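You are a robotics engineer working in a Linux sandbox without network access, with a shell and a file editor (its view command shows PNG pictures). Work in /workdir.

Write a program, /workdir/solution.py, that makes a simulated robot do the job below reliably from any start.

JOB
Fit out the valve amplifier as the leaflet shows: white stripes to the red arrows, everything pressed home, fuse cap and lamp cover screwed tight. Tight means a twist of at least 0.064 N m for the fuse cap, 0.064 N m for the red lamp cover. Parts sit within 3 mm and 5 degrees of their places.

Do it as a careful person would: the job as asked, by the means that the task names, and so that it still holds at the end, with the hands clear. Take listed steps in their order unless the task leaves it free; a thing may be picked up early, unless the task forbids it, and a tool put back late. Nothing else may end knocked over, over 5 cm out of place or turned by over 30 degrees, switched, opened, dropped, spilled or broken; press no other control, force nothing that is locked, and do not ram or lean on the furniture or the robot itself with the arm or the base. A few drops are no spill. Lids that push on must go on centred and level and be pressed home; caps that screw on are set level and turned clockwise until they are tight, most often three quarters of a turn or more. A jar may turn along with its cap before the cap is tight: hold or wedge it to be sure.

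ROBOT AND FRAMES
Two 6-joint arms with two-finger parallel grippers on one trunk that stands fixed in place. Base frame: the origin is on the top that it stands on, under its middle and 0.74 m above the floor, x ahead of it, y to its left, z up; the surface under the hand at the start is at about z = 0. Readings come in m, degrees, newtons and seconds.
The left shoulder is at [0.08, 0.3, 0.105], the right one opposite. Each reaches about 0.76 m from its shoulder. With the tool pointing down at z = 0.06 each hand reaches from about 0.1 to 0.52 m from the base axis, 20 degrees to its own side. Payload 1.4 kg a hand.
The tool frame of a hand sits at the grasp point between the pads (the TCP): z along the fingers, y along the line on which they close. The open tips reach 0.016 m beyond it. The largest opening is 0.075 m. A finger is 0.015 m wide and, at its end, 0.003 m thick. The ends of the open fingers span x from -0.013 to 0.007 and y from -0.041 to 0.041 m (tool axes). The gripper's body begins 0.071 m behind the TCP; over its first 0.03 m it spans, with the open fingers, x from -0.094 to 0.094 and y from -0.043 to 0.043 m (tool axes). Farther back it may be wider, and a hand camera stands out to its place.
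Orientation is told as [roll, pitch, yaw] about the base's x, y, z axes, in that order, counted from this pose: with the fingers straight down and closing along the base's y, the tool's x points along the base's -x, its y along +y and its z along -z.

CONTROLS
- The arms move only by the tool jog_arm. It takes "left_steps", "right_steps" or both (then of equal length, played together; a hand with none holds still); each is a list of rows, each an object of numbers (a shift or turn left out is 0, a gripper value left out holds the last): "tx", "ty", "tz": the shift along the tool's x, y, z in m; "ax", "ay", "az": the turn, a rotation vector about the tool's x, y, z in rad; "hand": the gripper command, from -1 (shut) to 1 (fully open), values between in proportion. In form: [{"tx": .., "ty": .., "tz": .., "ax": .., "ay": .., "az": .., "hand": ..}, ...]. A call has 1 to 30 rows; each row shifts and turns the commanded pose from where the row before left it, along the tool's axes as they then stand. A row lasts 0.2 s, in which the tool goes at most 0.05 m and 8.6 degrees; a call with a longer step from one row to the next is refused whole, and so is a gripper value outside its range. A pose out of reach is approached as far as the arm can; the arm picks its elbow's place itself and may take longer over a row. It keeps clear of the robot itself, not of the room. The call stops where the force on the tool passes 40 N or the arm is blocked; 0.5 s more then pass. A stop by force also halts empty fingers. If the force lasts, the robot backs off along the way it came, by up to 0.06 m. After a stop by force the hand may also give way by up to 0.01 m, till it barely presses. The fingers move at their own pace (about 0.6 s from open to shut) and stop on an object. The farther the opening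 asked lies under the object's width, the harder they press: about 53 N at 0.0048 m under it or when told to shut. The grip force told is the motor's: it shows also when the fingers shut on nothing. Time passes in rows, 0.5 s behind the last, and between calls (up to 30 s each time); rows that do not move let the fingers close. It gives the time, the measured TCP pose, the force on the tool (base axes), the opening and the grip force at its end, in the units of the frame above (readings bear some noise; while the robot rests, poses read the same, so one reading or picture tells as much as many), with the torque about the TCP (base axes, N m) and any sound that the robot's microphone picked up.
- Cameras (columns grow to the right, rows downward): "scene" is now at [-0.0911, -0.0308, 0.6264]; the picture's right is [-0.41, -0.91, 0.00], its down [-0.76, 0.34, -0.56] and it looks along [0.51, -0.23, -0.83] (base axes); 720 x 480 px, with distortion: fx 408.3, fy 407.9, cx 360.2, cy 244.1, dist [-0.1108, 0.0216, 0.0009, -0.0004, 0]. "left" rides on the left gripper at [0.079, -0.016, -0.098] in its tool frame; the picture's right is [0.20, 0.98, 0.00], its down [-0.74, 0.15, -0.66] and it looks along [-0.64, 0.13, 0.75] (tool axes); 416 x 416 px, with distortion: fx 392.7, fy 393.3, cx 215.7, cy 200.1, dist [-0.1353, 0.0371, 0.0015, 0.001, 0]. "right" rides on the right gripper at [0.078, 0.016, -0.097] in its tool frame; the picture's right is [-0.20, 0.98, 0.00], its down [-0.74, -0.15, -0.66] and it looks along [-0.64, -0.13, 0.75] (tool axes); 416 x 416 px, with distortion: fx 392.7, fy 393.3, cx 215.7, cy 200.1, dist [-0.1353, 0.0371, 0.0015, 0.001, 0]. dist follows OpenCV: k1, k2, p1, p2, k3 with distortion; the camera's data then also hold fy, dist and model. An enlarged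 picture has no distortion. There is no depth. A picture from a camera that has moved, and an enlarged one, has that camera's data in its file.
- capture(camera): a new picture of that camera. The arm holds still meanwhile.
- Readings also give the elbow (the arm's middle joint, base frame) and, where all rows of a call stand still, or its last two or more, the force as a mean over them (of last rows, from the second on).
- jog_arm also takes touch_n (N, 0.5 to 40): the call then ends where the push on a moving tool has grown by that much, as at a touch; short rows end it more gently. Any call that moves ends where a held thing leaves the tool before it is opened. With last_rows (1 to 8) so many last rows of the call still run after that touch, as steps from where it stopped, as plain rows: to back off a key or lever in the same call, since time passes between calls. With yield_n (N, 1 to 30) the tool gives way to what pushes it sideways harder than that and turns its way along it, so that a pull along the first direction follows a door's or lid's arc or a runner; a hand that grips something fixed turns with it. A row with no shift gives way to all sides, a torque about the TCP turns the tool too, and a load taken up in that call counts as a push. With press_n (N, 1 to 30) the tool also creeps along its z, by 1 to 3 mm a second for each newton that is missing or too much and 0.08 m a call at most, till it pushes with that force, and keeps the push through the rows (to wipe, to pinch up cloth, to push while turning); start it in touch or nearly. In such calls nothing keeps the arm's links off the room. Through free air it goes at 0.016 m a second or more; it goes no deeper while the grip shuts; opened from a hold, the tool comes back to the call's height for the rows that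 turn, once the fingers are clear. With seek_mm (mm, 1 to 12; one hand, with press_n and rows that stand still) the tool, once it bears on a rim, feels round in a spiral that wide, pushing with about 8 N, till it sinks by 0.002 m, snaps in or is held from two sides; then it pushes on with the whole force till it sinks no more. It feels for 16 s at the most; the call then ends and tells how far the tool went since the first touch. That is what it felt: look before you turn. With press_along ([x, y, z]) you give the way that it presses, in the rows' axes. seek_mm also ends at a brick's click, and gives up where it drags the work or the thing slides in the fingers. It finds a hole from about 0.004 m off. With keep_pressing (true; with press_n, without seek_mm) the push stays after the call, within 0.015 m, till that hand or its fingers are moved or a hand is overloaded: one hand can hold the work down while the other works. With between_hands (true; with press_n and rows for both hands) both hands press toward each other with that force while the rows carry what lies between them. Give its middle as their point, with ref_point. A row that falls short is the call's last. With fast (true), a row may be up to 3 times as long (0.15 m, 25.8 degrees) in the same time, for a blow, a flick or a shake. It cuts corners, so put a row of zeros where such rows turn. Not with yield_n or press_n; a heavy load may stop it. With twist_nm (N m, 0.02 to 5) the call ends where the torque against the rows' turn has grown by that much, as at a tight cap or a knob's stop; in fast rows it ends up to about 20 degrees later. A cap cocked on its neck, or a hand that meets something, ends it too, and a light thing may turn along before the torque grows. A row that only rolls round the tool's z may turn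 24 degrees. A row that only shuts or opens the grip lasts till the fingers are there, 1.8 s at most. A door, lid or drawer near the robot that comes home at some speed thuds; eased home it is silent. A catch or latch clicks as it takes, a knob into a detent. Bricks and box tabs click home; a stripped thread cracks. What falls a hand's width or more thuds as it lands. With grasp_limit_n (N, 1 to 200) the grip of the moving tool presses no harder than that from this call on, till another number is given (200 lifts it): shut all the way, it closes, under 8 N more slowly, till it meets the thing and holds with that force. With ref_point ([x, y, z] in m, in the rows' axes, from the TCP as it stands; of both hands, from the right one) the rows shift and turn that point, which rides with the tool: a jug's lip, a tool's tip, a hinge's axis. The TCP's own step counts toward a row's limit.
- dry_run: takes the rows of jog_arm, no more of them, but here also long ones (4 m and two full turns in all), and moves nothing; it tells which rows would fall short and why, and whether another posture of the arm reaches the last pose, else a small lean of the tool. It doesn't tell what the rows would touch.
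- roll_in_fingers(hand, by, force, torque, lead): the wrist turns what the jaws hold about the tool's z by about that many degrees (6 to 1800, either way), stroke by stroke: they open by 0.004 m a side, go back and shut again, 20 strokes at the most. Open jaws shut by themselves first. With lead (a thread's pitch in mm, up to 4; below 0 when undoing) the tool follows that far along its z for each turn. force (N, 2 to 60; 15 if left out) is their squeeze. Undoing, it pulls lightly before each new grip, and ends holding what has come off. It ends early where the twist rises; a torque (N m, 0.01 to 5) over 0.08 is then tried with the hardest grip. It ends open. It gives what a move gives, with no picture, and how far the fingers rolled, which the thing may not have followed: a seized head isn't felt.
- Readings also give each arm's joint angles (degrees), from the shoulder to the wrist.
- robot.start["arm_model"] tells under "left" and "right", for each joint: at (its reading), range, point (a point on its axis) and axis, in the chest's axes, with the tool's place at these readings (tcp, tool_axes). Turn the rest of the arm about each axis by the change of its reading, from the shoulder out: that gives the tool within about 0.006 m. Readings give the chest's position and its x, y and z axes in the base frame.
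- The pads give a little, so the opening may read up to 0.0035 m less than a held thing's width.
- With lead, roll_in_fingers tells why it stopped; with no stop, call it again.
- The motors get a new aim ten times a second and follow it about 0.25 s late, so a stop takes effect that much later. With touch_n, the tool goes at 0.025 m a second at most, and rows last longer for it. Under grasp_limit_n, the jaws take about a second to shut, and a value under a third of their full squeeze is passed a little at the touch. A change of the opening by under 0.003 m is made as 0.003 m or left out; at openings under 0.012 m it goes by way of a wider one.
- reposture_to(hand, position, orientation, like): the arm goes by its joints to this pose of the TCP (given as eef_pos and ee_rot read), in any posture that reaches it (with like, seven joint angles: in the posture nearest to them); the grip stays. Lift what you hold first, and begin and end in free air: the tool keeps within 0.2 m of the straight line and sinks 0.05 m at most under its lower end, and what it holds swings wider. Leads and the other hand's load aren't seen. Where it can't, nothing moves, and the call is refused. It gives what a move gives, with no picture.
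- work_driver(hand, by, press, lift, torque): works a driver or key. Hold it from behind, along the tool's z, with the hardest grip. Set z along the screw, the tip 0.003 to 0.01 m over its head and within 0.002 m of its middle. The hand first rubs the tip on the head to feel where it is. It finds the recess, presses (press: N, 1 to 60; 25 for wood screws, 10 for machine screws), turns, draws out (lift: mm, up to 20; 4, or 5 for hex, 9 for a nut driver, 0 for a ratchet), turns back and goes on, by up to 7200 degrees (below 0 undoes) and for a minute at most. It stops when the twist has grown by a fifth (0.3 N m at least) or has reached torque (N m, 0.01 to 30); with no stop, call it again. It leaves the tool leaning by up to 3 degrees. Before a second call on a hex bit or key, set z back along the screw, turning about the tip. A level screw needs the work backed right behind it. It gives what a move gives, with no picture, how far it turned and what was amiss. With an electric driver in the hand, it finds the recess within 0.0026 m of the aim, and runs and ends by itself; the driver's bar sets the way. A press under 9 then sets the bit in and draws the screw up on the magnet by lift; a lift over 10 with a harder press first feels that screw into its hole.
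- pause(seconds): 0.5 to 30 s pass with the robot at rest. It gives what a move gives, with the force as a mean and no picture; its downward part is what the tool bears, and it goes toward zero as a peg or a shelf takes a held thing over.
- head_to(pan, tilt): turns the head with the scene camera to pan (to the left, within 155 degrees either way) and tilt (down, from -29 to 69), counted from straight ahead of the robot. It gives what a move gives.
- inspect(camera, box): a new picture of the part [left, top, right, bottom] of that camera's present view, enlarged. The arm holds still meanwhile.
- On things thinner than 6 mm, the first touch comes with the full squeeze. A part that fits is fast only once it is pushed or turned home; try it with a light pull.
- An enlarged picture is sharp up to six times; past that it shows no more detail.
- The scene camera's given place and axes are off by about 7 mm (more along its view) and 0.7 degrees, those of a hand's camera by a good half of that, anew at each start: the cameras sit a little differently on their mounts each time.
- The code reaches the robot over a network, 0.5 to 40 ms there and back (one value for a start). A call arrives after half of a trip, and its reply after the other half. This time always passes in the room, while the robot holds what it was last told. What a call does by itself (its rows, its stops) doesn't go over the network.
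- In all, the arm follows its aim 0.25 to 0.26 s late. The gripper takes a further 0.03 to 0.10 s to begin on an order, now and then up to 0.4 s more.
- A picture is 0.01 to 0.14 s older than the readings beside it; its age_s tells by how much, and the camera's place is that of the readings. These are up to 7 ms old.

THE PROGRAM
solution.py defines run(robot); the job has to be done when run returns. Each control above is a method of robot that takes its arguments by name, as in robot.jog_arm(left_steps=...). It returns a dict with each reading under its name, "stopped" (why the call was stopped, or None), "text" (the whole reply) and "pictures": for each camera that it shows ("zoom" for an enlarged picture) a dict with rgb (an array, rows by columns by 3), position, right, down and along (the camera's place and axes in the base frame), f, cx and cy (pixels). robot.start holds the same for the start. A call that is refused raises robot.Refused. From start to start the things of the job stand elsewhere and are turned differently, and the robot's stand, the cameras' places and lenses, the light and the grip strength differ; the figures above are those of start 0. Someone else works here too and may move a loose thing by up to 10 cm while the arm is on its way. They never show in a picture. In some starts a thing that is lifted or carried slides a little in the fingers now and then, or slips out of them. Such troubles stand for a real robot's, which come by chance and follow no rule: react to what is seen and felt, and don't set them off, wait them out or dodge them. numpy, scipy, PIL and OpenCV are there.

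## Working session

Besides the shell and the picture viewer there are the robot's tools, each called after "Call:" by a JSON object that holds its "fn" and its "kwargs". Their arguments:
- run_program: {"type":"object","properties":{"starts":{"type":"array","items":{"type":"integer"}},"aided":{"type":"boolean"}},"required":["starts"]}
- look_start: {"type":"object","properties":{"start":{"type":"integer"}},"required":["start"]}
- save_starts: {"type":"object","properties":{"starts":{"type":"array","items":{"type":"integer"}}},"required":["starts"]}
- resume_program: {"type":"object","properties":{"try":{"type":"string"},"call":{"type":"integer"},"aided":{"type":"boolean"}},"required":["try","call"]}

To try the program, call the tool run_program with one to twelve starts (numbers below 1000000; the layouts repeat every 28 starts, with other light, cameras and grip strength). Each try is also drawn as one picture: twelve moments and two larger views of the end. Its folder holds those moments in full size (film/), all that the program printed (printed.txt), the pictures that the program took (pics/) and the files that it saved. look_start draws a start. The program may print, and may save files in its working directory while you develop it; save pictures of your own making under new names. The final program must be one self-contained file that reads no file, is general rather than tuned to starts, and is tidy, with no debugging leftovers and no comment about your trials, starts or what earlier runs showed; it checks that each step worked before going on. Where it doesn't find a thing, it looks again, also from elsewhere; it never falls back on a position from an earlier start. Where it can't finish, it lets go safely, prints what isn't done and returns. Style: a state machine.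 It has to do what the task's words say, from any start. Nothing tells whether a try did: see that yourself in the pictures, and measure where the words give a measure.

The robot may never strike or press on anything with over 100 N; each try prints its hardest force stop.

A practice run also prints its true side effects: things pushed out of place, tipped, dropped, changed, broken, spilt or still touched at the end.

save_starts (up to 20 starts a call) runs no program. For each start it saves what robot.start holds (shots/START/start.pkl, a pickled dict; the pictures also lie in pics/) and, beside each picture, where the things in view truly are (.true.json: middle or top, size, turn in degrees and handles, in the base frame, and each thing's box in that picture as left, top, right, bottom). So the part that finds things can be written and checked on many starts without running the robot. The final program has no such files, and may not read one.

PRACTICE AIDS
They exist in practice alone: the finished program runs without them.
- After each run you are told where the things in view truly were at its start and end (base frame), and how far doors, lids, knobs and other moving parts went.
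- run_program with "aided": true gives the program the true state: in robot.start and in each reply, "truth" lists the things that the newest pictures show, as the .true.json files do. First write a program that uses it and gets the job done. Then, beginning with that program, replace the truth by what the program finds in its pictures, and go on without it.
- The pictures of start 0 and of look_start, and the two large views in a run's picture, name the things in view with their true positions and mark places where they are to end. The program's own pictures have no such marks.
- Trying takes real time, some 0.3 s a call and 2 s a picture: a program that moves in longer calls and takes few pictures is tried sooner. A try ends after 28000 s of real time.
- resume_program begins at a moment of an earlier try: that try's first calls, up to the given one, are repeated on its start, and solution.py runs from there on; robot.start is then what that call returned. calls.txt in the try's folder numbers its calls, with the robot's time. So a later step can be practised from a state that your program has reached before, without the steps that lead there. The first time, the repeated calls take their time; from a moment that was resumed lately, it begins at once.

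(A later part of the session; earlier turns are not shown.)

```bash
cd /workdir; cat src/00_* src/10_geometry.py src/20_calibration.py
```

```text
"""Fits out the valve amplifier in the order of its leaflet."""
import enum
import functools
import itertools
from dataclasses import dataclass, field

import cv2
import numpy as np
from scipy.ndimage import minimum_filter1d
from scipy.sparse.csgraph import dijkstra
from scipy.spatial import ConvexHull
from scipy.spatial.transform import Rotation

# ----------------------------------------------------------------------------
# Geometry and kinematics (metres and radians; poses are 4 x 4 matrices)
# ----------------------------------------------------------------------------

DEG, MM = np.pi / 180, 0.001
UP = np.array([0.0, 0.0, 1.0])
TOOL_DOWN = np.diag([-1.0, 1.0, -1.0])
SIDES = {"left": 1, "right": -1}
JOINT_LOW = np.array([-148, -88, 2, -88, 2, -118]) * DEG
JOINT_HIGH = np.array([173, 118, 175, 88, 178, 118]) * DEG
SHOULDER_OFFSET, UPPER_ARM, FOREARM, WRIST_DROP = 0.02, 0.264, (0.245, 0.0, 0.06), 0.074
WRIST_TO_TCP = np.array([-0.044, 0.0, -0.1663])


class Trouble(Exception):
    """A step has not worked."""


class Mistaken(Trouble):
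    """What is in the hand is not as it was thought to be."""


def axis_turn(axis, angle):
    """Rotation matrices about the x, y or z axis (0, 1, 2) for one angle or an array of them."""
    angle = np.asarray(angle, float)
    i, j = (axis + 1) % 3, (axis + 2) % 3
    turn = np.zeros(angle.shape + (3, 3))
    turn[..., axis, axis] = 1
    turn[..., i, i] = turn[..., j, j] = np.cos(angle)
    turn[..., j, i] = np.sin(angle)
    turn[..., i, j] = -turn[..., j, i]
    return turn


def pose(turn=np.eye(3), place=(0.0, 0.0, 0.0)):
    turn, place = np.asarray(turn), np.asarray(place)
    result = np.zeros(np.broadcast_shapes(turn.shape[:-2], place.shape[:-1]) + (4, 4))
    result[..., :3, :3], result[..., :3, 3], result[..., 3, 3] = turn, place, 1
    return result


def spun(angle):
    return pose(axis_turn(2, angle))


def flat_pose(x, y, yaw, z=0.0):
    return pose(axis_turn(2, yaw), (x, y, z))


def inverse(frame):
    back = np.swapaxes(frame[..., :3, :3], -1, -2)
    return pose(back, -(back @ frame[..., :3, 3:])[..., 0])


def apply(frame, points):
    return np.asarray(points, float) @ np.swapaxes(frame[..., :3, :3], -1, -2) + (
        frame[..., None, :3, 3] if frame.ndim > 2 else frame[:3, 3])


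def shifted(frame, shift):
    return pose(frame[..., :3, :3], frame[..., :3, 3] + shift)


def from_step(step):
    """The pose made by a shift and a rotation vector."""
    return pose(cv2.Rodrigues(np.asarray(step[3:], float))[0], step[:3])


def step_between(start, end):
    """Shift and rotation vector from one pose to another, in the axes of the first."""
    change = inverse(start) @ end
    return np.concatenate([change[..., :3, 3], Rotation.from_matrix(change[..., :3, :3]).as_rotvec()], -1)


def unit(vector):
    return vector / np.maximum(np.linalg.norm(vector, axis=-1, keepdims=True), 1e-12)


def wrap(angle):
    return (angle + np.pi) % (2 * np.pi) - np.pi


def heading(vector):
    return np.arctan2(vector[..., 1], vector[..., 0])


def along_axis(axis, place, hint=UP):
    """A pose whose z is the axis and whose x lies toward the hint."""
    z = unit(np.asarray(axis, float))
    if abs(z @ unit(np.asarray(hint, float))) > 0.99:
        hint = np.eye(3)[np.argmin(abs(z))]
    x = unit(hint - z * (z @ hint))
    return pose(np.column_stack([x, np.cross(z, x), z]), place)


def circle(count):
    """Level unit vectors, evenly spread."""
    angles = np.arange(count) * 2 * np.pi / count
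    return np.column_stack([np.cos(angles), np.sin(angles), 0 * angles])


def other_side(side):
    return "left" if side == "right" else "right"


def arm_root(side):
    return np.array([0.06, 0.3 * SIDES[side], 0.105])


def link_frames(side, joints):
    """Frames of the upper arm, forearm, wrist, wrist's end and tool."""
    sign, q = SIDES[side], np.moveaxis(np.asarray(joints), -1, 0)
    turn = axis_turn(2, -sign * q[0])
    place = arm_root(side) + turn[..., 0] * SHOULDER_OFFSET
    frames = []
    for bend, link in ((q[1], (0, 0, UPPER_ARM)), (q[2] - np.pi / 2, FOREARM), (q[3] - np.pi / 2, (0, 0, -WRIST_DROP))):
        turn = turn @ axis_turn(1, bend)
        frames.append(pose(turn, place))
        place = place + turn @ np.array(link)
    turn = turn @ axis_turn(0, sign * (q[4] - np.pi / 2))
    frames.append(pose(turn, place))
    turn = turn @ axis_turn(2, sign * q[5])
    return frames + [pose(turn @ TOOL_DOWN, place + turn @ WRIST_TO_TCP)]


def tool_pose(side, joints):
    return link_frames(side, joints)[-1]


def joints_for(side, tool):
    """Elbow-up joint angles for tool poses; not a number where the arm is too short."""
    sign, turn = SIDES[side], tool[..., :3, :3] @ TOOL_DOWN
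    wrist = tool[..., :3, 3] - turn @ WRIST_TO_TCP - arm_root(side)
    swing = heading(wrist)
    rest = axis_turn(2, -swing) @ turn
    pitch = np.arctan2(rest[..., 0, 2], rest[..., 2, 2])
    out = np.hypot(wrist[..., 0], wrist[..., 1]) - SHOULDER_OFFSET + WRIST_DROP * np.sin(pitch)
    up = wrist[..., 2] + WRIST_DROP * np.cos(pitch)
    fore = np.linalg.norm(FOREARM)
    cosine = (out ** 2 + up ** 2 - UPPER_ARM ** 2 - fore ** 2) / (2 * UPPER_ARM * fore)
    bend = np.arccos(np.where(abs(cosine) <= 1, cosine, np.nan))
    shoulder = np.arctan2(out, up) - np.arctan2(fore * np.sin(bend), UPPER_ARM + fore * cosine)
    elbow = bend + np.arctan2(FOREARM[2], FOREARM[0])
    return np.stack([-sign * swing, shoulder, elbow, pitch + np.pi - shoulder - elbow,
                     np.pi / 2 - sign * np.arcsin(np.clip(rest[..., 1, 2], -1, 1)),
                     sign * np.arctan2(rest[..., 1, 0], rest[..., 1, 1])], -1)


def wrist_room(joints):
    """How far the wrist is from coming over the first joint's axis, where the arm loses its way."""
    q = np.moveaxis(np.asarray(joints), -1, 0)
    return (SHOULDER_OFFSET + UPPER_ARM * np.sin(q[1]) + FOREARM[0] * np.sin(q[1] + q[2]) - FOREARM[2] * np.cos(q[1] + q[2])
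            + WRIST_DROP * np.sin(q[1] + q[2] + q[3]) - 0.04)


def joint_margin(joints):
    """How far a posture is from the joints' ends and from the stretched or sideways-locked arm."""
    low = np.maximum(JOINT_LOW, np.array([-148, -88, 30, -88, 12, -118]) * DEG)
    high = np.minimum(JOINT_HIGH, np.array([173, 118, 175, 88, 168, 118]) * DEG)
    return np.nan_to_num(np.minimum(joints - low, high - joints).min(-1), nan=-1.0)


def gravity_torques(side, joints):
    """Rough torque of the arm's own weight about each joint."""
    upper, fore, wrist, end, tool = link_frames(side, joints)
    places = [frame[:3, 3] for frame in (upper, fore, wrist, end)]
    masses = [(1.3, (places[0] + places[1]) / 2), (1.0, (places[1] + places[2]) / 2),
              (0.8, (places[2] + places[3]) / 2), (0.75, places[3] + 0.07 * tool[:3, 2])]
    axes = [upper[:3, 1]] * 3 + [end[:3, 0] * SIDES[side]]
    torques = np.zeros(6)
    for k, (place, axis) in enumerate(zip(places, axes)):
        lever = sum(mass * (centre - place) for mass, centre in masses[k:])
        torques[k + 1] = 9.81 * (lever[0] * axis[1] - lever[1] * axis[0])
    return torques


def slopes(function, point, size=1e-5):
    """Value and Jacobian of a function, by differences."""
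    value = function(point)
    return value, np.stack([(function(point + size * e) - value) / size for e in np.eye(len(point))], -1)


# ----------------------------------------------------------------------------
# Pictures, and the calibration of arms and cameras against the chassis
# ----------------------------------------------------------------------------

DECK_Z, SOCKET_Z = 0.0555, 0.059
FRONT_SOCKETS = [(-0.002, y) for y in (0.136, 0.074, 0.012, -0.062, -0.124)]
BACK_SOCKETS = [(0.062, y) for y in (0.096, 0.034, -0.032)]
SHAFTS = [(-0.0635, y) for y in (0.150, 0.098, 0.046, -0.006)]
PIN_HOLES = [(0.00875 * np.cos(a), 0.00875 * np.sin(a)) for a in np.arange(22.5, 360, 45) * DEG]
DIAL_DOTS = [(0.017 * np.cos(a), 0.017 * np.sin(a)) for a in np.arange(-120, 121, 30) * DEG]
FINGERTIP = np.array([(5.6, 0.16, 15.2), (-4.7, 0.16, 15.2), (-31.7, 0.16, -12), (5.6, 7.4, -12), (5.6, 2.7, 15.2)]) * MM


class Picture:
    """A picture with its lens and the best known pose of its camera."""

    def __init__(self, camera, data):
        self.camera, self.rgb = camera, np.asarray(data["rgb"])
        self.size = np.array(self.rgb.shape[1::-1])
        self.focal = np.array([data["f"], data.get("fy", data["f"])])
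        self.centre = np.array([data["cx"], data["cy"]])
        self.distortion = np.asarray(data.get("dist", np.zeros(5)), float)
        left, _, right = np.linalg.svd(np.column_stack([data["right"], data["down"], data["along"]]))
        self.told = pose(left @ right, data["position"])
        self.frame = self.told

    def project(self, points, frame=None):
        """Pixels of points; far outside of the picture for points that the camera cannot see."""
        frame = self.frame if frame is None else frame
        local = (np.asarray(points) - frame[:3, 3]) @ frame[:3, :3]
        depth = np.maximum(local[..., 2], 1e-4)
        x, y = local[..., 0] / depth, local[..., 1] / depth
        square = x * x + y * y
        if self.distortion.any():
            k1, k2, p1, p2 = self.distortion[:4]
            gain = 1 + np.minimum(square, 2.5) * (k1 + k2 * np.minimum(square, 2.5))
            x, y = (x * gain + 2 * p1 * x * y + p2 * (square + 2 * x * x),
                    y * gain + 2 * p2 * x * y + p1 * (square + 2 * y * y))
        pixels = np.stack([x, y], -1) * self.focal + self.centre
        return np.where(((local[..., 2] > 0.01) & (square < 3))[..., None], pixels, -1e4)

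    def rays(self, pixels):
        lens = np.array([[self.focal[0], 0, self.centre[0]], [0, self.focal[1], self.centre[1]], [0, 0, 1]])
        flat = cv2.undistortPointsIter(np.reshape(pixels, (-1, 1, 2)).astype(float), lens, self.distortion,
                                       None, None, (cv2.TERM_CRITERIA_COUNT, 20, 0))[:, 0]
        return np.column_stack([flat, np.ones(len(flat))]) @ self.frame[:3, :3].T

    def on_level(self, pixels, z):
        rays = self.rays(pixels)
        return self.frame[:3, 3] + rays * (z - self.frame[2, 3]) / rays[:, 2:]

    def holds(self, pixels, border=1):
        return np.all((pixels >= border) & (pixels <= self.size - 1 - border), -1)

    def scale_at(self, point):
        """Metres for each pixel at that point."""
        return np.linalg.norm(point - self.frame[:3, 3], axis=-1) / self.focal[0]


def sample(image, pixels):
    """Image values at an array of pixels, interpolated."""
    flat = pixels.reshape(-1, 2).astype(np.float32)
    width = 1024
    padded = np.pad(flat, ((0, width - len(flat) % width), (0, 0))).reshape(-1, width, 2)
    values = cv2.remap(image, padded, None, cv2.INTER_LINEAR, borderMode=cv2.BORDER_REPLICATE)
    return values.reshape((-1,) + image.shape[2:])[:len(flat)].reshape(pixels.shape[:-1] + image.shape[2:])


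def level_grid(x_range, y_range, z, step):
    x, y = np.meshgrid(np.arange(*x_range, step), np.arange(*y_range, step), indexing="ij")
    return np.stack([x, y, np.full(x.shape, z)], -1)


def peak_of(scores):
    """Best score and its place between the cells, or None where that lies on the border."""
    i, j = np.unravel_index(np.argmax(scores), scores.shape)
    if not (0 < i < scores.shape[0] - 1 and 0 < j < scores.shape[1] - 1):
        return None
    place = []
    for k, (a, b, c) in ((i, scores[i - 1:i + 2, j]), (j, scores[i, j - 1:j + 2])):
        place.append(k + 0.5 * (a - c) / min(a - 2 * b + c, -1e-9))
    return scores[i, j], np.array(place)


def pattern(half, step, ground, discs):
    """A square drawing of discs, each given as x, y, radius and shade."""
    cells = np.arange(-round(half / step), round(half / step) + 1) * step
    drawing = np.full((len(cells), len(cells)), ground, np.float32)
    for x, y, radius, shade in discs:
        cover = np.clip((radius - np.hypot(cells[:, None] - x, cells - y)) / (1.5 * step) + 0.5, 0, 1)
        drawing += (cover * (shade - drawing)).astype(np.float32)
    return drawing


def find_pattern(picture, grey, frame, centre, drawing, step, reach, least):
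    """The pixel at which a flat pattern shows that is expected round a point of the frame."""
    cells = np.arange(-(len(drawing) // 2 + round(reach / step)), len(drawing) // 2 + round(reach / step) + 1) * step
    grid = np.stack(np.broadcast_arrays(cells[:, None], cells, 0.0), -1) + centre
    pixels = picture.project(apply(frame, grid))
    patch = sample(grey, pixels)
    found = peak_of(cv2.matchTemplate(patch, drawing, cv2.TM_CCOEFF_NORMED))
    if found is None or found[0] < least or patch.std() < 6:
        return None
    pixel = picture.project(apply(frame, centre + np.append(found[1] - round(reach / step), 0) * step))
    return pixel if picture.holds(pixel, 0.6 * step * len(drawing) / 2 / picture.scale_at(apply(frame, centre))) else None


def chassis_marks(picture, chassis, screens, reach=None):
    """Points of the chassis and their pixels: whole sockets and dials within a reach, else single holes and dots."""
    grey = picture.rgb.min(2).astype(np.float32)
    if reach:
        step = 0.0006
        socket = pattern(0.019, step, 0.5, [(0, 0, 0.0158, 1), (0, 0, 0.0042, 0), (-0.004, 0, 0.002, 0)]
                         + [(x, y, 0.0014, 0.1) for x, y in PIN_HOLES])
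        dial = cv2.GaussianBlur(pattern(0.019, step, 0, [(x, y, 0.0014, 1) for x, y in DIAL_DOTS]), (0, 0), 1)
        wanted = [((x, y, SOCKET_Z), socket, 0.7) for x, y in FRONT_SOCKETS + BACK_SOCKETS]
        wanted += [((x, y, DECK_Z), dial, 0.45) for x, y in SHAFTS]
    else:
        step, reach = 0.0003, 0.0018
        hole = cv2.GaussianBlur(pattern(0.0027, step, 1, [(0, 0, 0.0014, 0)]), (0, 0), 1)
        dot = cv2.GaussianBlur(pattern(0.003, step, 0, [(0, 0, 0.001, 1)]), (0, 0), 1.3)
        wanted = [((x + u, y + v, SOCKET_Z), hole, 0.8) for x, y in FRONT_SOCKETS + BACK_SOCKETS for u, v in PIN_HOLES]
        wanted += [((x + u, y + v, DECK_Z), dot, 0.8) for x, y in SHAFTS for u, v in DIAL_DOTS]
    points, pixels = [], []
    eye, places = picture.frame[:3, 3], apply(chassis, [centre for centre, _, _ in wanted]) + 0.002 * UP
    shows = (unit(eye - places)[:, 2] > 0.2) & picture.holds(picture.project(places), 0) & ~screens.hide(eye, places)
    for centre, drawing, least in itertools.compress(wanted, shows):
        pixel = find_pattern(picture, grey, chassis, np.array(centre), drawing, step, reach, least)
        if pixel is not None:
            points.append(centre)
            pixels.append(pixel)
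    return np.reshape(points, (-1, 3)), np.reshape(pixels, (-1, 2))


class Calibration:
    """A Kalman filter over the chassis' pose, the cameras' mounts and the errors of the joints.

    Each camera also has a passing error that is forgotten as its joints move on, so that
    the latest look at the chassis counts most while the arm stays near that posture.
    """

    PASSING = {"scene": np.array([3e-4] * 3 + [0.03 * DEG] * 3), "arm": np.array([0.1, 0.06, 0.06, 0.12, 0.14, 0.1]) * DEG}
    MOUNT_SPREAD = [0.003, 0.003, 0.008] + [0.35 * DEG] * 3

    def __init__(self, start):
        blocks = {"chassis": ([0, 0, 0], [0.02, 0.02, 0.05]),
                  "scene mount": ([0] * 6, [0.005, 0.005, 0.015] + [0.6 * DEG] * 3),
                  "scene passing": ([0] * 6, self.PASSING["scene"])}
        self.nominal_mount, self.joints, self.play = {}, {}, {}
        for side in SIDES:
            blocks[side + " mount"] = ([0] * 6, self.MOUNT_SPREAD)
            blocks[side + " zero"] = ([0] * 6, np.array([0.7, 0.7, 0.7, 1.5, 1.5, 2.5]) * DEG)
            blocks[side + " flex"] = (np.array([0, 0.03, 0.03, 0.3, 0.3, 0]) * DEG, np.array([0, 0.05, 0.05, 0.3, 0.3, 0]) * DEG)
            blocks[side + " play"] = (np.array([0.12, 0.03, 0.02, 0.02, 0.05, 0.04]) * DEG,
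                                      np.array([0.06, 0.02, 0.02, 0.04, 0.05, 0.05]) * DEG)
            blocks[side + " sag"] = (np.array([0, 0, 0, 0.11, 0.15, 0]) * DEG, np.array([0, 0, 0, 0.1, 0.1, 0]) * DEG)
            blocks[side + " passing"] = ([0] * 6, self.PASSING["arm"])
            tool = read_tool(start, side)
            self.nominal_mount[side] = inverse(tool) @ Picture(side, start["pictures"][side]).told
            self.joints[side], self.play[side] = joints_for(side, tool), np.zeros(6)
        ends = np.cumsum([len(mean) for mean, _ in blocks.values()])
        self.at = {name: np.arange(end - len(blocks[name][0]), end) for name, end in zip(blocks, ends)}
        self.state = np.concatenate([mean for mean, _ in blocks.values()]).astype(float)
        self.covariance = np.diag(np.concatenate([spread for _, spread in blocks.values()]) ** 2 + 1e-14)

    @property
    def chassis(self):
        return flat_pose(*self.state[self.at["chassis"]])

    def forget(self, block, kept, spread):
        index = self.at[block]
        self.state[index] *= kept
        gain = np.ones(len(self.state))
        gain[index] = kept
        self.covariance *= np.outer(gain, gain)
        self.covariance[index, index] += (1 - np.square(kept)) * np.square(spread)

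    def place_chassis(self, x, y, yaw):
        self.forget("chassis", 0.0, [0.015, 0.015, 0.04])
        self.state[self.at["chassis"]] = x, y, yaw

    def head_moved(self):
        self.forget("scene passing", 0.0, self.PASSING["scene"])

    def arm_moved(self, side, joints):
        change = joints - self.joints[side]
        self.joints[side] = joints
        self.play[side] = np.clip(self.play[side] - change / (0.15 * DEG), -1, 1)
        self.forget(side + " passing", np.exp(-abs(change) / (12 * DEG)), self.PASSING["arm"])

    def joint_errors(self, side, torques, state=None):
        state = self.state if state is None else state
        zero, flex, play, sag, passing = (state[self.at[f"{side} {name}"]] for name in ("zero", "flex", "play", "sag", "passing"))
        return zero + flex * torques + play * self.play[side] + sag * np.tanh(torques / 0.1) + passing

    def true_joints(self, side, read):
        return read + self.joint_errors(side, gravity_torques(side, read))

    def read_joints(self, side, true):
        rough = true - self.joint_errors(side, gravity_torques(side, true))
        return true - self.joint_errors(side, gravity_torques(side, rough))

    def mount(self, side, state=None):
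        state = self.state if state is None else state
        return self.nominal_mount[side] @ from_step(state[self.at[side + " mount"]])

    def camera_model(self, picture):
        """The camera's true pose as a function of the filter's state."""
        side = picture.camera
        if side == "scene":
            return lambda state: picture.told @ from_step(state[self.at["scene mount"]] + state[self.at["scene passing"]])
        read = joints_for(side, picture.told @ inverse(self.nominal_mount[side]))
        torques = gravity_torques(side, read)
        return lambda state: tool_pose(side, read + self.joint_errors(side, torques, state)) @ self.mount(side, state)

    def locate(self, picture):
        picture.frame = self.camera_model(picture)(self.state)

    def fitted(self, picture, camera, points, pixels, noise):
        """State, covariance and pixel misses after taking in where points show; camera gives its pose among them for a state."""
        used = np.concatenate([index for name, index in self.at.items() if name.startswith((picture.camera, "chassis"))])
        state, weights = self.state.copy(), np.ones(len(points))
        for turn in range(4):
            frame = camera(state)
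            if turn < 2:
                moves = np.zeros((6, len(state)))
                moves[:, used] = step_between(frame, np.array([camera(state + 1e-5 * e) for e in np.eye(len(state))[used]])).T / 1e-5
            expected, pixel_slopes = slopes(lambda step: picture.project(points, frame @ from_step(step)), np.zeros(6))
            misses = np.linalg.norm(pixels - expected, axis=1)
            if turn:
                weights = 1 / (1 + (misses / (2.5 * noise)) ** 2) ** 2
            scale = (np.sqrt(weights) / noise)[:, None]
            rows, triangle = np.linalg.qr((pixel_slopes * scale[..., None]).reshape(-1, 6))
            measure = triangle @ moves
            gain = np.linalg.solve(measure @ self.covariance @ measure.T + np.eye(len(measure)), measure @ self.covariance).T
            state = self.state + gain @ (rows.T @ ((pixels - expected) * scale).ravel() + measure @ (state - self.state))
        covariance = self.covariance - gain @ measure @ self.covariance
        return state, (covariance + covariance.T) / 2, misses

    def take_in(self, picture, screens, reach=None):
        """Refines the calibration from a picture of the chassis; returns how many marks agree."""
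        camera = self.camera_model(picture)

        def over_chassis(state):
            return inverse(flat_pose(*state[self.at["chassis"]])) @ camera(state)

        self.locate(picture)
        chassis, count = self.chassis, 0
        scale = picture.scale_at(chassis[:3, 3] + UP * DECK_Z)
        for search in ([reach, 0.004] if reach else []):
            points, pixels = chassis_marks(picture, chassis, screens, search)
            if len(points) < 2:
                break
            state = self.fitted(picture, over_chassis, points, pixels, max(0.0008 / scale, 0.5))[0]
            picture.frame, chassis = camera(state), flat_pose(*state[self.at["chassis"]])
        points, pixels = chassis_marks(picture, chassis, screens)
        if len(points) >= 5:
            noise = max(0.00015 / scale, 0.35)
            state, covariance, misses = self.fitted(picture, over_chassis, points, pixels, noise)
            count = int(np.sum(misses < 2.5 * noise))
            if count >= max(5, 0.6 * len(points)):
                self.state, self.covariance = state, covariance
            else:
                count = 0
        self.locate(picture)
        return count

    def take_in_fingertips(self, pictures, opening):
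        """Refines a hand camera's mount from the open fingers, which are dark in all of its pictures."""
        lens, side, half, reach = pictures[0], pictures[0].camera, 26, 14
        shade = np.minimum(np.max([picture.rgb.max(2) for picture in pictures], 0), 110).astype(np.float32)
        state, covariance = self.state, self.covariance
        for _ in range(2):
            tips, pixels = [], []
            for outline in ((FINGERTIP + (0, opening / 2, 0)) * (1, sign, 1) for sign in (-1, 1)):
                corners = lens.project(outline, self.mount(side, state))
                centre = np.round(corners[0] + (0, 15))
                drawing = np.full((8 * (2 * half + 1),) * 2, 255, np.uint8)
                cv2.fillPoly(drawing, [np.round(8 * (corners - centre + half) + 3.5).astype(np.int32)], 0)
                drawing = cv2.resize(drawing, None, fx=1 / 8, fy=1 / 8, interpolation=cv2.INTER_AREA).astype(np.float32)
                patch = cv2.getRectSubPix(shade, (2 * (half + reach) + 1,) * 2, tuple(centre))
                found = peak_of(cv2.matchTemplate(patch, drawing, cv2.TM_CCOEFF_NORMED))
                if found and found[0] > 0.85:
                    tips.append(outline[0])
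                    pixels.append(corners[0] + found[1][::-1] - reach)
            if len(tips) < 2:
                return False
            state, covariance, _ = self.fitted(lens, functools.partial(self.mount, side), np.array(tips), np.array(pixels), 0.6)
        self.state, self.covariance = state, covariance
        return True

    def take_in_level(self, picture, point, level):
        """Refines the calibration from a point that is known to lie at a level; returns the change of the camera's pose."""
        camera, before = self.camera_model(picture), inverse(picture.frame)
        height, measure = slopes(lambda state: apply(camera(state) @ before, point)[2], self.state)
        gain = self.covariance @ measure / (measure @ self.covariance @ measure + 0.0015 ** 2)
        self.state = self.state + gain * np.clip(level - height, -0.005, 0.005)
        self.covariance = self.covariance - np.outer(gain, measure @ self.covariance)
        self.locate(picture)
        return picture.frame @ before

    def fix_chassis(self):
        """From now on the chassis is where it is now thought to be, and all else is told against it."""
        index = self.at["chassis"]
        shared = self.covariance[:, index]
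        self.covariance = self.covariance - shared @ np.linalg.solve(shared[index], shared.T) + 1e-14 * np.eye(len(self.state))


def read_tool(reply, side):
    turn = Rotation.from_euler("xyz", reply[side + "_ee_rot"], degrees=True).as_matrix()
    return pose(turn @ TOOL_DOWN, reply[side + "_eef_pos"])


def find_chassis(picture):
    """The chassis' x, y and yaw from its eight white sockets in a wide picture, or None."""
    step = 0.003
    grid = level_grid((0.0, 0.8), (-0.8, 0.8), SOCKET_Z, step)
    pixels = picture.project(grid)
    grey = sample(picture.rgb.min(2).astype(np.float32), pixels) * picture.holds(pixels)
    socket = pattern(0.024, step, 0.5, [(0, 0, 0.0158, 1), (0, 0, 0.005, 0.4)])
    match = cv2.matchTemplate(np.pad(grey.astype(np.float32), len(socket) // 2), socket, cv2.TM_CCOEFF_NORMED)
    match = cv2.dilate(np.clip(np.nan_to_num(match), 0, 1), np.ones((2, 2))) ** 2
    best = (0.0, None)
    for yaw in np.arange(-45, 45.1, 1.5) * DEG:
        offsets = np.round(np.array(FRONT_SOCKETS + BACK_SOCKETS) @ axis_turn(2, yaw)[:2, :2].T / step).astype(int)
        total = sum(np.roll(match, -offset, (0, 1)) for offset in offsets)
        cell = np.unravel_index(np.argmax(total), total.shape)
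        best = max(best, (total[cell], (*grid[cell][:2], yaw)), key=lambda entry: entry[0])
    return best[1] if best[0] > 2.5 else None
cat: 'src/00_*': No such file or directory
```

```bash
cd /workdir; cat src/30_rig.py src/40_space.py
```

```text
# ----------------------------------------------------------------------------
# The robot, moved in true (calibrated) poses
# ----------------------------------------------------------------------------

FULL_OPENING = 0.075
ROW_SECONDS = 0.2
JOINT_LAG = 0.3 * DEG
STIFFNESS = np.array([85.0, 85.0, 85.0, 12.0, 12.0, 12.0])
ROW_KEYS = ("tx", "ty", "tz", "ax", "ay", "az")
ROW_LIMITS = np.array([0.049, 8.4 * DEG])


def straight_poses(start, end, count):
    """Evenly spaced poses after the start, up to the end."""
    step = step_between(start, end)
    shares = np.arange(1, count + 1)[:, None] / count
    return start @ pose(Rotation.from_rotvec(shares * step[3:]).as_matrix(), shares * step[:3])


def rows_through(poses):
    return [dict(zip(ROW_KEYS, map(float, step))) for step in step_between(np.array(poses[:-1]), np.array(poses[1:]))]


def bent(side, joints, point, force):
    """What the soft arm has to be told, so that in this posture a point of the tool exerts that force."""
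    return joints + slopes(lambda posture: apply(tool_pose(side, posture), point), joints)[1].T @ force / STIFFNESS


class Rig:
    """The arms, the head and the cameras."""

    def __init__(self, robot):
        self.robot, self.reply = robot, robot.start
        self.calibration = Calibration(robot.start)
        self.commanded = {side: read_tool(robot.start, side) for side in SIDES}
        self.lenses = {name: Picture(name, data) for name, data in robot.start["pictures"].items()}
        self.aim = {side: FULL_OPENING for side in SIDES}
        self.stopped, self.heard = set(), ""

    def call(self, control, **arguments):
        try:
            reply = getattr(self.robot, control)(**arguments)
        except self.robot.Refused as refusal:
            raise Trouble(f"{control} was refused: {refusal}") from None
        self.heard += "".join(line for line in reply["text"].splitlines() if line.startswith("heard"))
        if "left_eef_pos" in reply:
            self.reply = reply
            for side in SIDES:
                self.calibration.arm_moved(side, self.read_joints(side))
        return reply

    def read_joints(self, side):
        joints = joints_for(side, read_tool(self.reply, side))
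        told = np.array(self.reply[side + "_joint angles"])[[0, 1, 3, 4, 5, 6]] * DEG
        return joints if np.all(abs(joints - told) < 1 * DEG) else told

    def joints(self, side):
        return self.calibration.true_joints(side, self.read_joints(side))

    def tool(self, side):
        return tool_pose(side, self.joints(side))

    def width(self, side):
        return self.reply[side + "_width"]

    def twist(self, side):
        """The torque on the tool about the upright."""
        return self.reply[side + "_ft_torque"][2]

    # Looking

    def turn_head(self, point):
        offset = point - self.lenses["scene"].told[:3, 3]
        tilt = np.arctan2(-offset[2], np.hypot(offset[0], offset[1]))
        self.call("head_to", pan=float(np.clip(heading(offset) / DEG, -150, 150)), tilt=float(np.clip(tilt / DEG, -25, 68)))
        self.calibration.head_moved()
        return self.look("scene")

    def look(self, camera):
        picture = Picture(camera, self.call("capture", camera=camera)["pictures"][camera])
        self.calibration.locate(picture)
        self.lenses[camera] = picture
        return picture

    def lens(self, camera):
        """The camera as it stands now, for telling where things will show."""
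        lens = self.lenses[camera]
        view = Picture.__new__(Picture)
        view.__dict__.update(lens.__dict__)
        if camera != "scene":
            view.told = read_tool(self.reply, camera) @ self.calibration.nominal_mount[camera]
        self.calibration.locate(view)
        return view

    def look_closely(self, camera, points, border=0.01):
        """An enlarged picture of these points, or None if they are out of view."""
        lens, points = self.lens(camera), np.reshape(points, (-1, 3))
        pixels = lens.project(points)
        if pixels.min() < -2000 or not lens.holds(pixels.mean(0), 4):
            return None
        half = (np.ptp(pixels, axis=0) / 2 + border / lens.scale_at(points.mean(0)))
        half = np.maximum(half, lens.size / 12)
        middle = (pixels.min(0) + pixels.max(0)) / 2
        low, high = np.maximum(middle - half, 0), np.minimum(middle + half, lens.size - 1)
        if np.all(high - low > 0.8 * lens.size):
            return self.look(camera)
        reply = self.call("inspect", camera=camera, box=[int(round(v)) for v in (*low, *high)])
        picture = Picture(camera, reply["pictures"]["zoom"])
        self.calibration.locate(picture)
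        return picture

    # Moving

    def jog(self, side, joints, opening=None, **options):
        """Runs through true postures, one for each row. The fingers narrow in the first row or widen in the last."""
        joints = np.reshape(joints, (-1, 6))
        if np.isnan(joints).any():
            raise Trouble("a pose is out of reach")
        anchors = np.unique(np.r_[np.arange(0, len(joints), 5), len(joints) - 1])
        errors = np.array([joints[k] - self.calibration.read_joints(side, joints[k]) for k in anchors])
        errors = np.column_stack([np.interp(np.arange(len(joints)), anchors, column) for column in errors.T])
        poses, limits = [self.commanded[side]], ROW_LIMITS * (3 if options.get("fast") else 1)
        for target in tool_pose(side, np.clip(joints - errors, JOINT_LOW, JOINT_HIGH)):
            sizes = np.linalg.norm(step_between(poses[-1], target).reshape(2, 3), axis=1)
            poses += list(straight_poses(poses[-1], target, 1 + int(max(sizes / limits))))
        rows = rows_through(poses)
        if opening is not None:
            rows[0 if opening < self.aim[side] else -1]["hand"] = self.grip_command(side, opening)
        for first in range(0, len(rows), 30):
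            reply = self.call("jog_arm", **{side + "_steps": rows[first:first + 30]}, **options)
            if reply["stopped"] or "out of reach" in reply["text"]:
                self.commanded[side] = read_tool(reply, side)
                self.stopped.add(side)
                if reply["stopped"]:
                    raise Trouble(f"the {side} arm has stopped: {reply['stopped']}")
                self.relax(side)
                if np.any(np.linalg.norm(step_between(self.commanded[side], poses[-1]).reshape(2, 3), axis=1) > (0.004, 3 * DEG)):
                    raise Trouble(f"a pose is out of the {side} arm's reach")
                return
        self.commanded[side] = poses[-1]

    def would_reach(self, side, tool):
        """Whether the robot lets the tool come to a pose, however near to its own body that is."""
        joints = joints_for(side, shifted(tool, 0.002 * unit(arm_root(side) * (1, 1, 0) - tool[:3, 3])))
        if np.isnan(joints).any() or own_arm_gaps(side, joints)[0] > 0.005:
            return True
        way = np.linspace(self.read_joints(side), self.calibration.read_joints(side, joints), 5)[1:]
        return "no clear posture" not in self.call("dry_run", **{side + "_steps": rows_through([self.commanded[side], *tool_pose(side, way)])})["text"]

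    def relax(self, side):
        """After a stop, makes the pose in which the arm stands exactly its commanded one."""
        if side in self.stopped:
            self.stopped.remove(side)
            told, reply = read_tool(self.reply, side), self.reply
            self.call("reposture_to", hand=side, position=reply[side + "_eef_pos"], orientation=reply[side + "_ee_rot"])
            self.commanded[side] = told

    def grip_command(self, side, opening):
        self.aim[side] = float(np.clip(opening, 0, FULL_OPENING))
        return 2 * self.aim[side] / FULL_OPENING - 1

    def set_fingers(self, side, opening, squeeze=200.0):
        self.call("jog_arm", **{side + "_steps": [{"hand": self.grip_command(side, opening)}]}, grasp_limit_n=squeeze)

    def glide(self, side, target, speed=0.08, lead=0.0):
        """Moves the tool in a straight line; the lead is added to the joints to make up for their lag."""
        start = self.tool(side)
        step = step_between(start, target)
        count = int(np.ceil(max(np.linalg.norm(step[:3]) / (speed * ROW_SECONDS), np.linalg.norm(step[3:]) / (6 * DEG), 1)))
        self.jog(side, joints_for(side, straight_poses(start, target, count)) + lead)

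    def lead_toward(self, side, target):
        """By how much the joints have to be told past a pose to get there."""
        return JOINT_LAG * np.clip((joints_for(side, target) - self.joints(side)) / JOINT_LAG, -1, 1)

    def push(self, side, point, force):
        """Bends the soft arm so that a point of the tool pushes straight down; returns how high the point then is."""
        told = self.calibration.true_joints(side, joints_for(side, self.commanded[side]))
        goal = bent(side, self.joints(side), point, -UP * force)
        self.jog(side, told + np.array([0.4, 0.75, 1, 1])[:, None] * (goal - told))
        return apply(self.tool(side), point)[2]

    def ease(self, side):
        """Takes the push off the arm."""
        told = self.calibration.true_joints(side, joints_for(side, self.commanded[side]))
        self.jog(side, np.linspace(told, self.joints(side), 3)[1:])


class Descent:
    """Brings a point of the tool exactly over a place and lowers it from there.

    Friction leaves each joint short of its aim by a steady amount if it always comes from
    the same side, so each approach starts a little higher and learns from the one before.
    """

    def __init__(self, rig, side, point, target):
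        self.rig, self.side, self.point, self.target = rig, side, point, target
        run_up = joints_for(side, shifted(target, 0.007 * UP)) - joints_for(side, target)
        self.run_up = np.copysign(np.maximum(abs(run_up), 0.7 * DEG), run_up)
        self.lead = -JOINT_LAG * np.sign(self.run_up)

    def miss(self):
        return apply(self.rig.tool(self.side), self.point) - apply(self.target, self.point)

    def hover_at(self, target, tolerance):
        self.target, goal = target, joints_for(self.side, target)
        for _ in range(4):
            self.rig.jog(self.side, [goal + self.run_up] * 2 + [goal + share * self.run_up + self.lead for share in (0.4, 0)])
            self.lead = np.clip(self.lead + goal - self.rig.joints(self.side), -4 * JOINT_LAG, 4 * JOINT_LAG)
            if np.linalg.norm(self.miss()[:2]) < tolerance:
                return

    def sink(self, depth, speed=0.02):
        """Goes down by so much; returns how far the point has stayed above that."""
        start, self.target = self.target, shifted(self.target, -depth * UP)
        poses = straight_poses(start, self.target, int(np.ceil(max(abs(depth) / (speed * ROW_SECONDS), 1))))
        self.rig.jog(self.side, joints_for(self.side, poses) + self.lead)
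        return self.miss()[2]

    def feel_down(self, rim, level):
        """Lowers the point in short steps past a rim, till it is held up or at the level; returns how high it then is."""
        for stop in np.unique(np.maximum(rim - np.array([0.004, 0.009, 0.02, 0.045, 0.07]), level - 0.001))[::-1]:
            short = self.sink(max(apply(self.target, self.point)[2] - stop, 0), 0.02 if stop > rim - 0.01 else 0.04)
            if short > 0.0028 and self.sink(0.0025) - short > 0.0012:
                break
        return apply(self.rig.tool(self.side), self.point)[2]

# ----------------------------------------------------------------------------
# Obstacles, the arm's own shape, and routes between postures
# ----------------------------------------------------------------------------

FAR, FLOOR_GIVE = 0.06, 0.002
TIP_Z, FINGER_EDGE_X = 0.016, 0.007


@dataclass
class Solid:
    """A box, or a cylinder round its z, given by the pose of its middle and its half sizes."""

    frame: np.ndarray
    half: np.ndarray
    is_round: bool = False

    def distance(self, points):
        local = abs((points - self.frame[:3, 3]) @ self.frame[:3, :3])
        if self.is_round:
            beyond = np.stack([np.hypot(local[..., 0], local[..., 1]), local[..., 2]], -1) - self.half[1:]
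        else:
            beyond = local - self.half
        return np.linalg.norm(np.maximum(beyond, 0), axis=-1) + np.minimum(beyond.max(-1), 0)

    def corners(self):
        if self.is_round:
            outline = [(np.cos(a), np.sin(a), z) for a in np.arange(16) * np.pi / 8 for z in (-1, 1)]
        else:
            outline = list(itertools.product((-1, 1), repeat=3))
        return apply(self.frame, outline * self.half)


def box(frame, low, high):
    return Solid(frame @ pose(place=np.add(low, high) / 2), np.subtract(high, low) / 2)


def cylinder(frame, radius, bottom, top, centre=(0.0, 0.0)):
    return Solid(frame @ pose(place=(*centre, (bottom + top) / 2)), np.array([radius, radius, (top - bottom) / 2]), True)


def rod(start, end, radius):
    return cylinder(along_axis(np.subtract(end, start), start), radius, 0, np.linalg.norm(np.subtract(end, start)))


def gaps(solids, centres, radii, floor=True):
    """The least distance, up to FAR, between the solids and each set of spheres."""
    flat, radii = centres.reshape(-1, 3), np.broadcast_to(radii, centres.shape[:-1]).ravel()
    least = np.minimum(flat[:, 2] - radii + FLOOR_GIVE, FAR) if floor else np.full(len(flat), FAR)
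    x, y, z = np.ascontiguousarray(flat.T)
    low, high, reach = flat.min(0, initial=np.inf), flat.max(0, initial=-np.inf), radii + FAR
    for solid in solids:
        middle, extent = solid.frame[:3, 3], abs(solid.frame[:3, :3]) @ solid.half
        if np.all((middle + extent + 2 * FAR > low) & (middle - extent - 2 * FAR < high)):
            near = np.flatnonzero((abs(x - middle[0]) < extent[0] + reach) & (abs(y - middle[1]) < extent[1] + reach)
                                  & (abs(z - middle[2]) < extent[2] + reach))
            least[near] = np.minimum(least[near], solid.distance(flat[near]) - radii[near])
    return least.reshape(centres.shape[:-1]).min(-1)


def finger_back(z):
    """How far the finger's slanted edge reaches along the tool's x."""
    return np.interp(z, (-0.058, -0.04, TIP_Z), (-0.095, -0.058, -0.007))


def finger_thickness(z):
    return np.interp(z, (-0.058, -0.02, TIP_Z), (0.028, 0.012, 0.003))


def hand_spheres(side, opening):
    """Spheres (x, y, z, radius) that fill the hand, in the tool's frame."""
    spheres = []
    for z in (0.0145, 0.008, 0.0, -0.01, -0.022, -0.036, -0.052):
        thickness = finger_thickness(z)
        radius = min(thickness / 2, 0.006)
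        for x in np.linspace(FINGER_EDGE_X - radius, finger_back(z) + radius, 2 if z > 0 else 3 if z > -0.03 else 4):
            for out in {radius, thickness - radius}:
                spheres += [(x, sign * (opening / 2 + out), z, radius) for sign in (-1, 1)]
    spheres += [(x, y, -0.076, 0.016) for x in (-0.084, -0.059, -0.034, -0.009) for y in (-0.031, 0, 0.031)]
    spheres += [(-0.044, 0, z, 0.032) for z in (-0.11, -0.145)] + [(-0.085, 0, -0.102, 0.018)]
    spheres += [(x, -0.016 * SIDES[side] * (x + 0.02) / 0.1, -0.122, 0.01) for x in (0.0, 0.025, 0.05)]
    return np.array(spheres + [(0.085, -0.016 * SIDES[side], -0.109, 0.022)])


LINK_SPHERES = [np.array(spheres) for spheres in (
    [(0, 0, 0.18, 0.048), (0, 0, UPPER_ARM, 0.06)],
    [(0.03, 0, 0.05, 0.058)] + [(x, 0, 0.06, 0.042) for x in (0.09, 0.15, 0.2)],
    [(0, 0, 0, 0.045), (0.05, 0, -0.02, 0.04), (0.06, 0, -0.065, 0.045), (0, 0, -WRIST_DROP, 0.036)])]
KEEP_OFF = [(rod(start, end, 0), distances) for start, end, distances in (
    ((0.06, 0.3, 0), (0.06, 0.3, 0.105), (0.139, 0, 0.082)), ((0.06, 0.22, -0.02), (0.06, 0.38, -0.02), (0.142, 0, 0.087)),
    ((0.06, -0.3, 0), (0.06, -0.3, 0.105), (0.139, 0, 0.082)), ((0.06, -0.22, -0.02), (0.06, -0.38, -0.02), (0.142, 0.163, 0.087)),
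    ((0, 0, -0.1), (0, 0, 0), (0.147, 0, 0)), ((0, 0, 0.15), (-0.1, 0, 0.57), (0, 0.095, 0)))]


def arm_spheres(side, joints, on_tool):
    """Centres and radii of the spheres of the arm's links and of those that ride on the tool."""
    frames = link_frames(side, np.reshape(joints, (-1, 6)))
    sets = LINK_SPHERES + [on_tool]
    centres = [apply(frame, spheres[..., :3]) for frame, spheres in zip(frames[:3] + frames[-1:], sets)]
    return np.concatenate(centres, -2), np.concatenate([spheres[..., 3].ravel()[:spheres.shape[-2]] for spheres in sets])


def own_arm_gaps(side, joints):
    """How far palm, knuckles and camera are from where the robot would stop them: near the upper arm, an arm's foot or the mast."""
    upper, *_, tool = link_frames(side, np.reshape(joints, (-1, 6)))
    points = [(-0.035, 0, -0.055), (-0.01, 0, -0.08), (0.085, -0.016 * SIDES[side], -0.109)]
    least = rod((0, 0, 0), (0, 0, UPPER_ARM), 0).distance(apply(inverse(upper) @ tool, points)) - (0.11, 0, 0.062)
    points = apply(tool, points) * (1, SIDES[side], 1)
    for bar, keep_off in KEEP_OFF:
        least = np.minimum(least, bar.distance(points) - keep_off)
    return least.min(-1)


def arm_solids(side, joints):
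    """The arm and its hand, without the fingers."""
    upper, fore, wrist, _, tool = link_frames(side, joints)
    lens = (0.085, -0.016 * SIDES[side], -0.109)
    return [rod(upper[:3, 3], fore[:3, 3], 0.045), rod(apply(fore, (-0.06, 0, 0.03)), apply(fore, (0.07, 0, 0.03)), 0.065),
            rod(apply(fore, (0, 0, 0.06)), wrist[:3, 3], 0.045), box(wrist, (-0.045, -0.045, -0.11), (0.105, 0.045, 0.045)),
            box(tool, (-0.1, -0.047, -0.095), (0.008, 0.047, -0.058)), cylinder(tool, 0.033, -0.17, -0.09, (-0.044, 0)),
            rod(apply(tool, (-0.02, 0, -0.122)), apply(tool, lens), 0.009), box(tool @ pose(place=lens), [-0.02] * 3, [0.02] * 3)]


def idle_arm(side, joints):
    """The space that the other arm has to keep out of."""
    return [Solid(solid.frame, solid.half + 0.025, solid.is_round) for solid in arm_solids(side, joints)]


def finger_corners(tool, opening):
    """The corner points of each of the two fingers."""
    corners = np.array([(x, opening / 2 + out, z) for z in (TIP_Z, -0.04, -0.058)
                        for x, out in ((FINGER_EDGE_X, 0), (FINGER_EDGE_X, finger_thickness(z)), (finger_back(z), 0))])
    return [apply(tool, corners * (1, sign, 1)) for sign in (-1, 1)]


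class Screens:
    """Convex bodies, given by their corners, that hide what is behind them."""

    def __init__(self, bodies):
        self.planes = [np.unique(ConvexHull(corners).equations.round(7), axis=0) for corners in bodies]
        self.middles = np.reshape([corners.mean(0) for corners in bodies], (-1, 3))
        self.radii = np.array([np.linalg.norm(corners - corners.mean(0), axis=1).max() for corners in bodies])

    def hide(self, eye, points):
        rays = np.reshape(points, (-1, 3)) - eye
        hidden = np.zeros(len(rays), bool)
        if len(rays):
            way, distances = unit(rays.mean(0)), np.linalg.norm(self.middles - eye, axis=1)
            apart = np.arccos(np.clip(unit(self.middles - eye) @ way, -1, 1)) - np.arcsin(np.minimum(self.radii / distances, 1))
            for index in np.flatnonzero((apart < np.arccos(min((unit(rays) @ way).min(), 1))) | (distances < self.radii)):
                planes = self.planes[index]
                start, slope = planes[:, :3] @ eye + planes[:, 3], rays @ planes[:, :3].T
                if start.max() > 0 and not np.any((start > 0) & (start + slope.min(0) > 0)):
                    reach = -start / np.where(abs(slope) < 1e-12, 1e-12, slope)
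                    hidden |= np.where(slope < 0, reach, 0).max(1) < np.where(slope >= 0, reach, 1).min(1).clip(max=0.995)
        return hidden.reshape(np.shape(points)[:-1])


def trunk_solids():
    solids = [cylinder(pose(), 0.056, -0.1, 0.03), rod((0, 0, 0), (-0.01, 0, 0.2), 0.035), rod((0, 0, 0.15), (-0.1, 0, 0.57), 0.035)]
    for root in (pose(place=arm_root(side) * (1, 1, 0)) for side in SIDES):
        solids += [cylinder(root, 0.047, 0, 0.14), box(root, (-0.039, -0.104, -0.1), (0.039, 0.104, 0.002))]
    return solids


def sweep(start, end):
    """The size of a joint move, roughly in rows at the plain pace."""
    return np.max(abs(end - start) / (np.array([6, 6, 6.5, 8, 8, 8]) * DEG), axis=-1)


class Router:
    """Finds routes for one arm, with what rides on its tool, among solids."""

    ROOM = 0.022

    def __init__(self, side, solids, on_tool):
        self.side, self.solids, self.on_tool = side, solids, on_tool

    def all_gaps(self, joints):
        """How far the arm is from the solids, from losing its way, and from where the robot might stop it as too near to itself."""
        return np.array([gaps(self.solids, *arm_spheres(self.side, joints, self.on_tool)), wrist_room(joints), own_arm_gaps(self.side, joints)])

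    def gaps(self, joints):
        """The least gap; nearness to the robot itself is no danger, and is made to count for little."""
        solid, wrist, own = self.all_gaps(joints)
        return np.min([solid, wrist, np.maximum(own, 0.0025 + 0.1 * own)], 0)

    def ways_out(self, joints):
        """Postures above this one and nearer to the shoulder."""
        tool = tool_pose(self.side, joints)
        inward = unit((arm_root(self.side) - tool[:3, 3]) * (1, 1, 0))
        shifts = [UP * up + inward * back for up, back in ((0.03, 0), (0.07, 0), (0.12, 0), (0.07, 0.04), (0.13, 0.06), (0.19, 0.1))]
        found = joints_for(self.side, np.array([shifted(tool, shift) for shift in shifts + [-0.06 * tool[:3, 2]]]))
        raised = [joints - np.array([0, bend, 0, 0, 0, 0]) * DEG for bend in (8, 18, 32)]
        folded = [np.r_[joints[0], np.array([-20, 100, 60, 90]) * DEG, joints[5]]]
        found = np.concatenate([found[~np.isnan(found).any(1)], raised, folded])
        return np.clip(found, JOINT_LOW, JOINT_HIGH)

    def route(self, start, goal):
        """Postures from the start to the goal, joined by free straight joint moves."""
        ends = np.array([start, goal])
        end_gaps, end_places = self.all_gaps(ends)[:, None] - 0.0015, tool_pose(self.side, ends)[:, :3, 3]

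        def is_free(first, second):
            joints = np.linspace(first, second, 2 + int(4 * sweep(first, second)))
            away = np.linalg.norm(tool_pose(self.side, joints)[:, None, :3, 3] - end_places, axis=-1)
            return np.all(self.all_gaps(joints) >= np.minimum(self.ROOM, (end_gaps + 0.2 * np.maximum(away - 0.02, 0)).min(-1)))

        if is_free(start, goal):
            return ends
        nodes = np.concatenate([ends, self.ways_out(start), self.ways_out(goal)])
        chance = np.random.default_rng(0)
        blocked = np.zeros((2, 2), bool)
        for _ in range(4):
            blocked = np.pad(blocked, (0, len(nodes) - len(blocked)))
            lengths, checked = sweep(nodes[:, None], nodes) + 1, set()
            for _ in range(120):
                length, before = dijkstra(np.where(blocked, 0, lengths), indices=0, return_predecessors=True)
                if np.isinf(length[1]):
                    break
                chain = [1]
                while chain[-1]:
                    chain.append(before[chain[-1]])
                for edge in zip(chain, chain[1:]):
                    if edge not in checked and not is_free(*nodes[list(edge)]):
                        blocked[edge] = blocked[edge[::-1]] = True
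                        break
                    checked.add(edge)
                else:
                    return nodes[chain[::-1]]
            more = np.clip(nodes[chance.integers(len(nodes), size=60)] + chance.normal(0, 14 * DEG, (60, 6)), JOINT_LOW, JOINT_HIGH)
            nodes = np.concatenate([nodes, more[np.argsort(-self.gaps(more), kind="stable")[:12]]])
        raise Trouble("no free route")

    def rows(self, route):
        """A posture for each row: quick in open space, slow near things, round corners and at both ends."""
        rows = []
        for first, second in zip(route, route[1:]):
            joints = np.linspace(first, second, 3 + int(4 * sweep(first, second)))
            tools = tool_pose(self.side, joints)
            steps = step_between(tools[:-1], tools[1:])
            pace = np.interp(minimum_filter1d(self.gaps(joints), 5)[1:], (0.005, 0.025, FAR), (0.45, 1.0, 2.0))
            times = np.maximum(np.linalg.norm(steps[:, :3], axis=1) / 0.047, np.linalg.norm(steps[:, 3:], axis=1) / (9 * DEG))
            done = np.cumsum(times) - times / 2
            pace = np.minimum(pace, np.sqrt(0.25 + 1.2 * np.minimum(done, times.sum() - done)))
            clock = np.r_[0, np.cumsum(np.maximum(times / pace, 1e-6))]
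            ticks = np.linspace(0, clock[-1], 1 + int(np.ceil(clock[-1])))[1:]
            rows += list(first + np.interp(ticks, clock, np.linspace(0, 1, len(clock)))[:, None] * (second - first))
        return np.array(rows)
```

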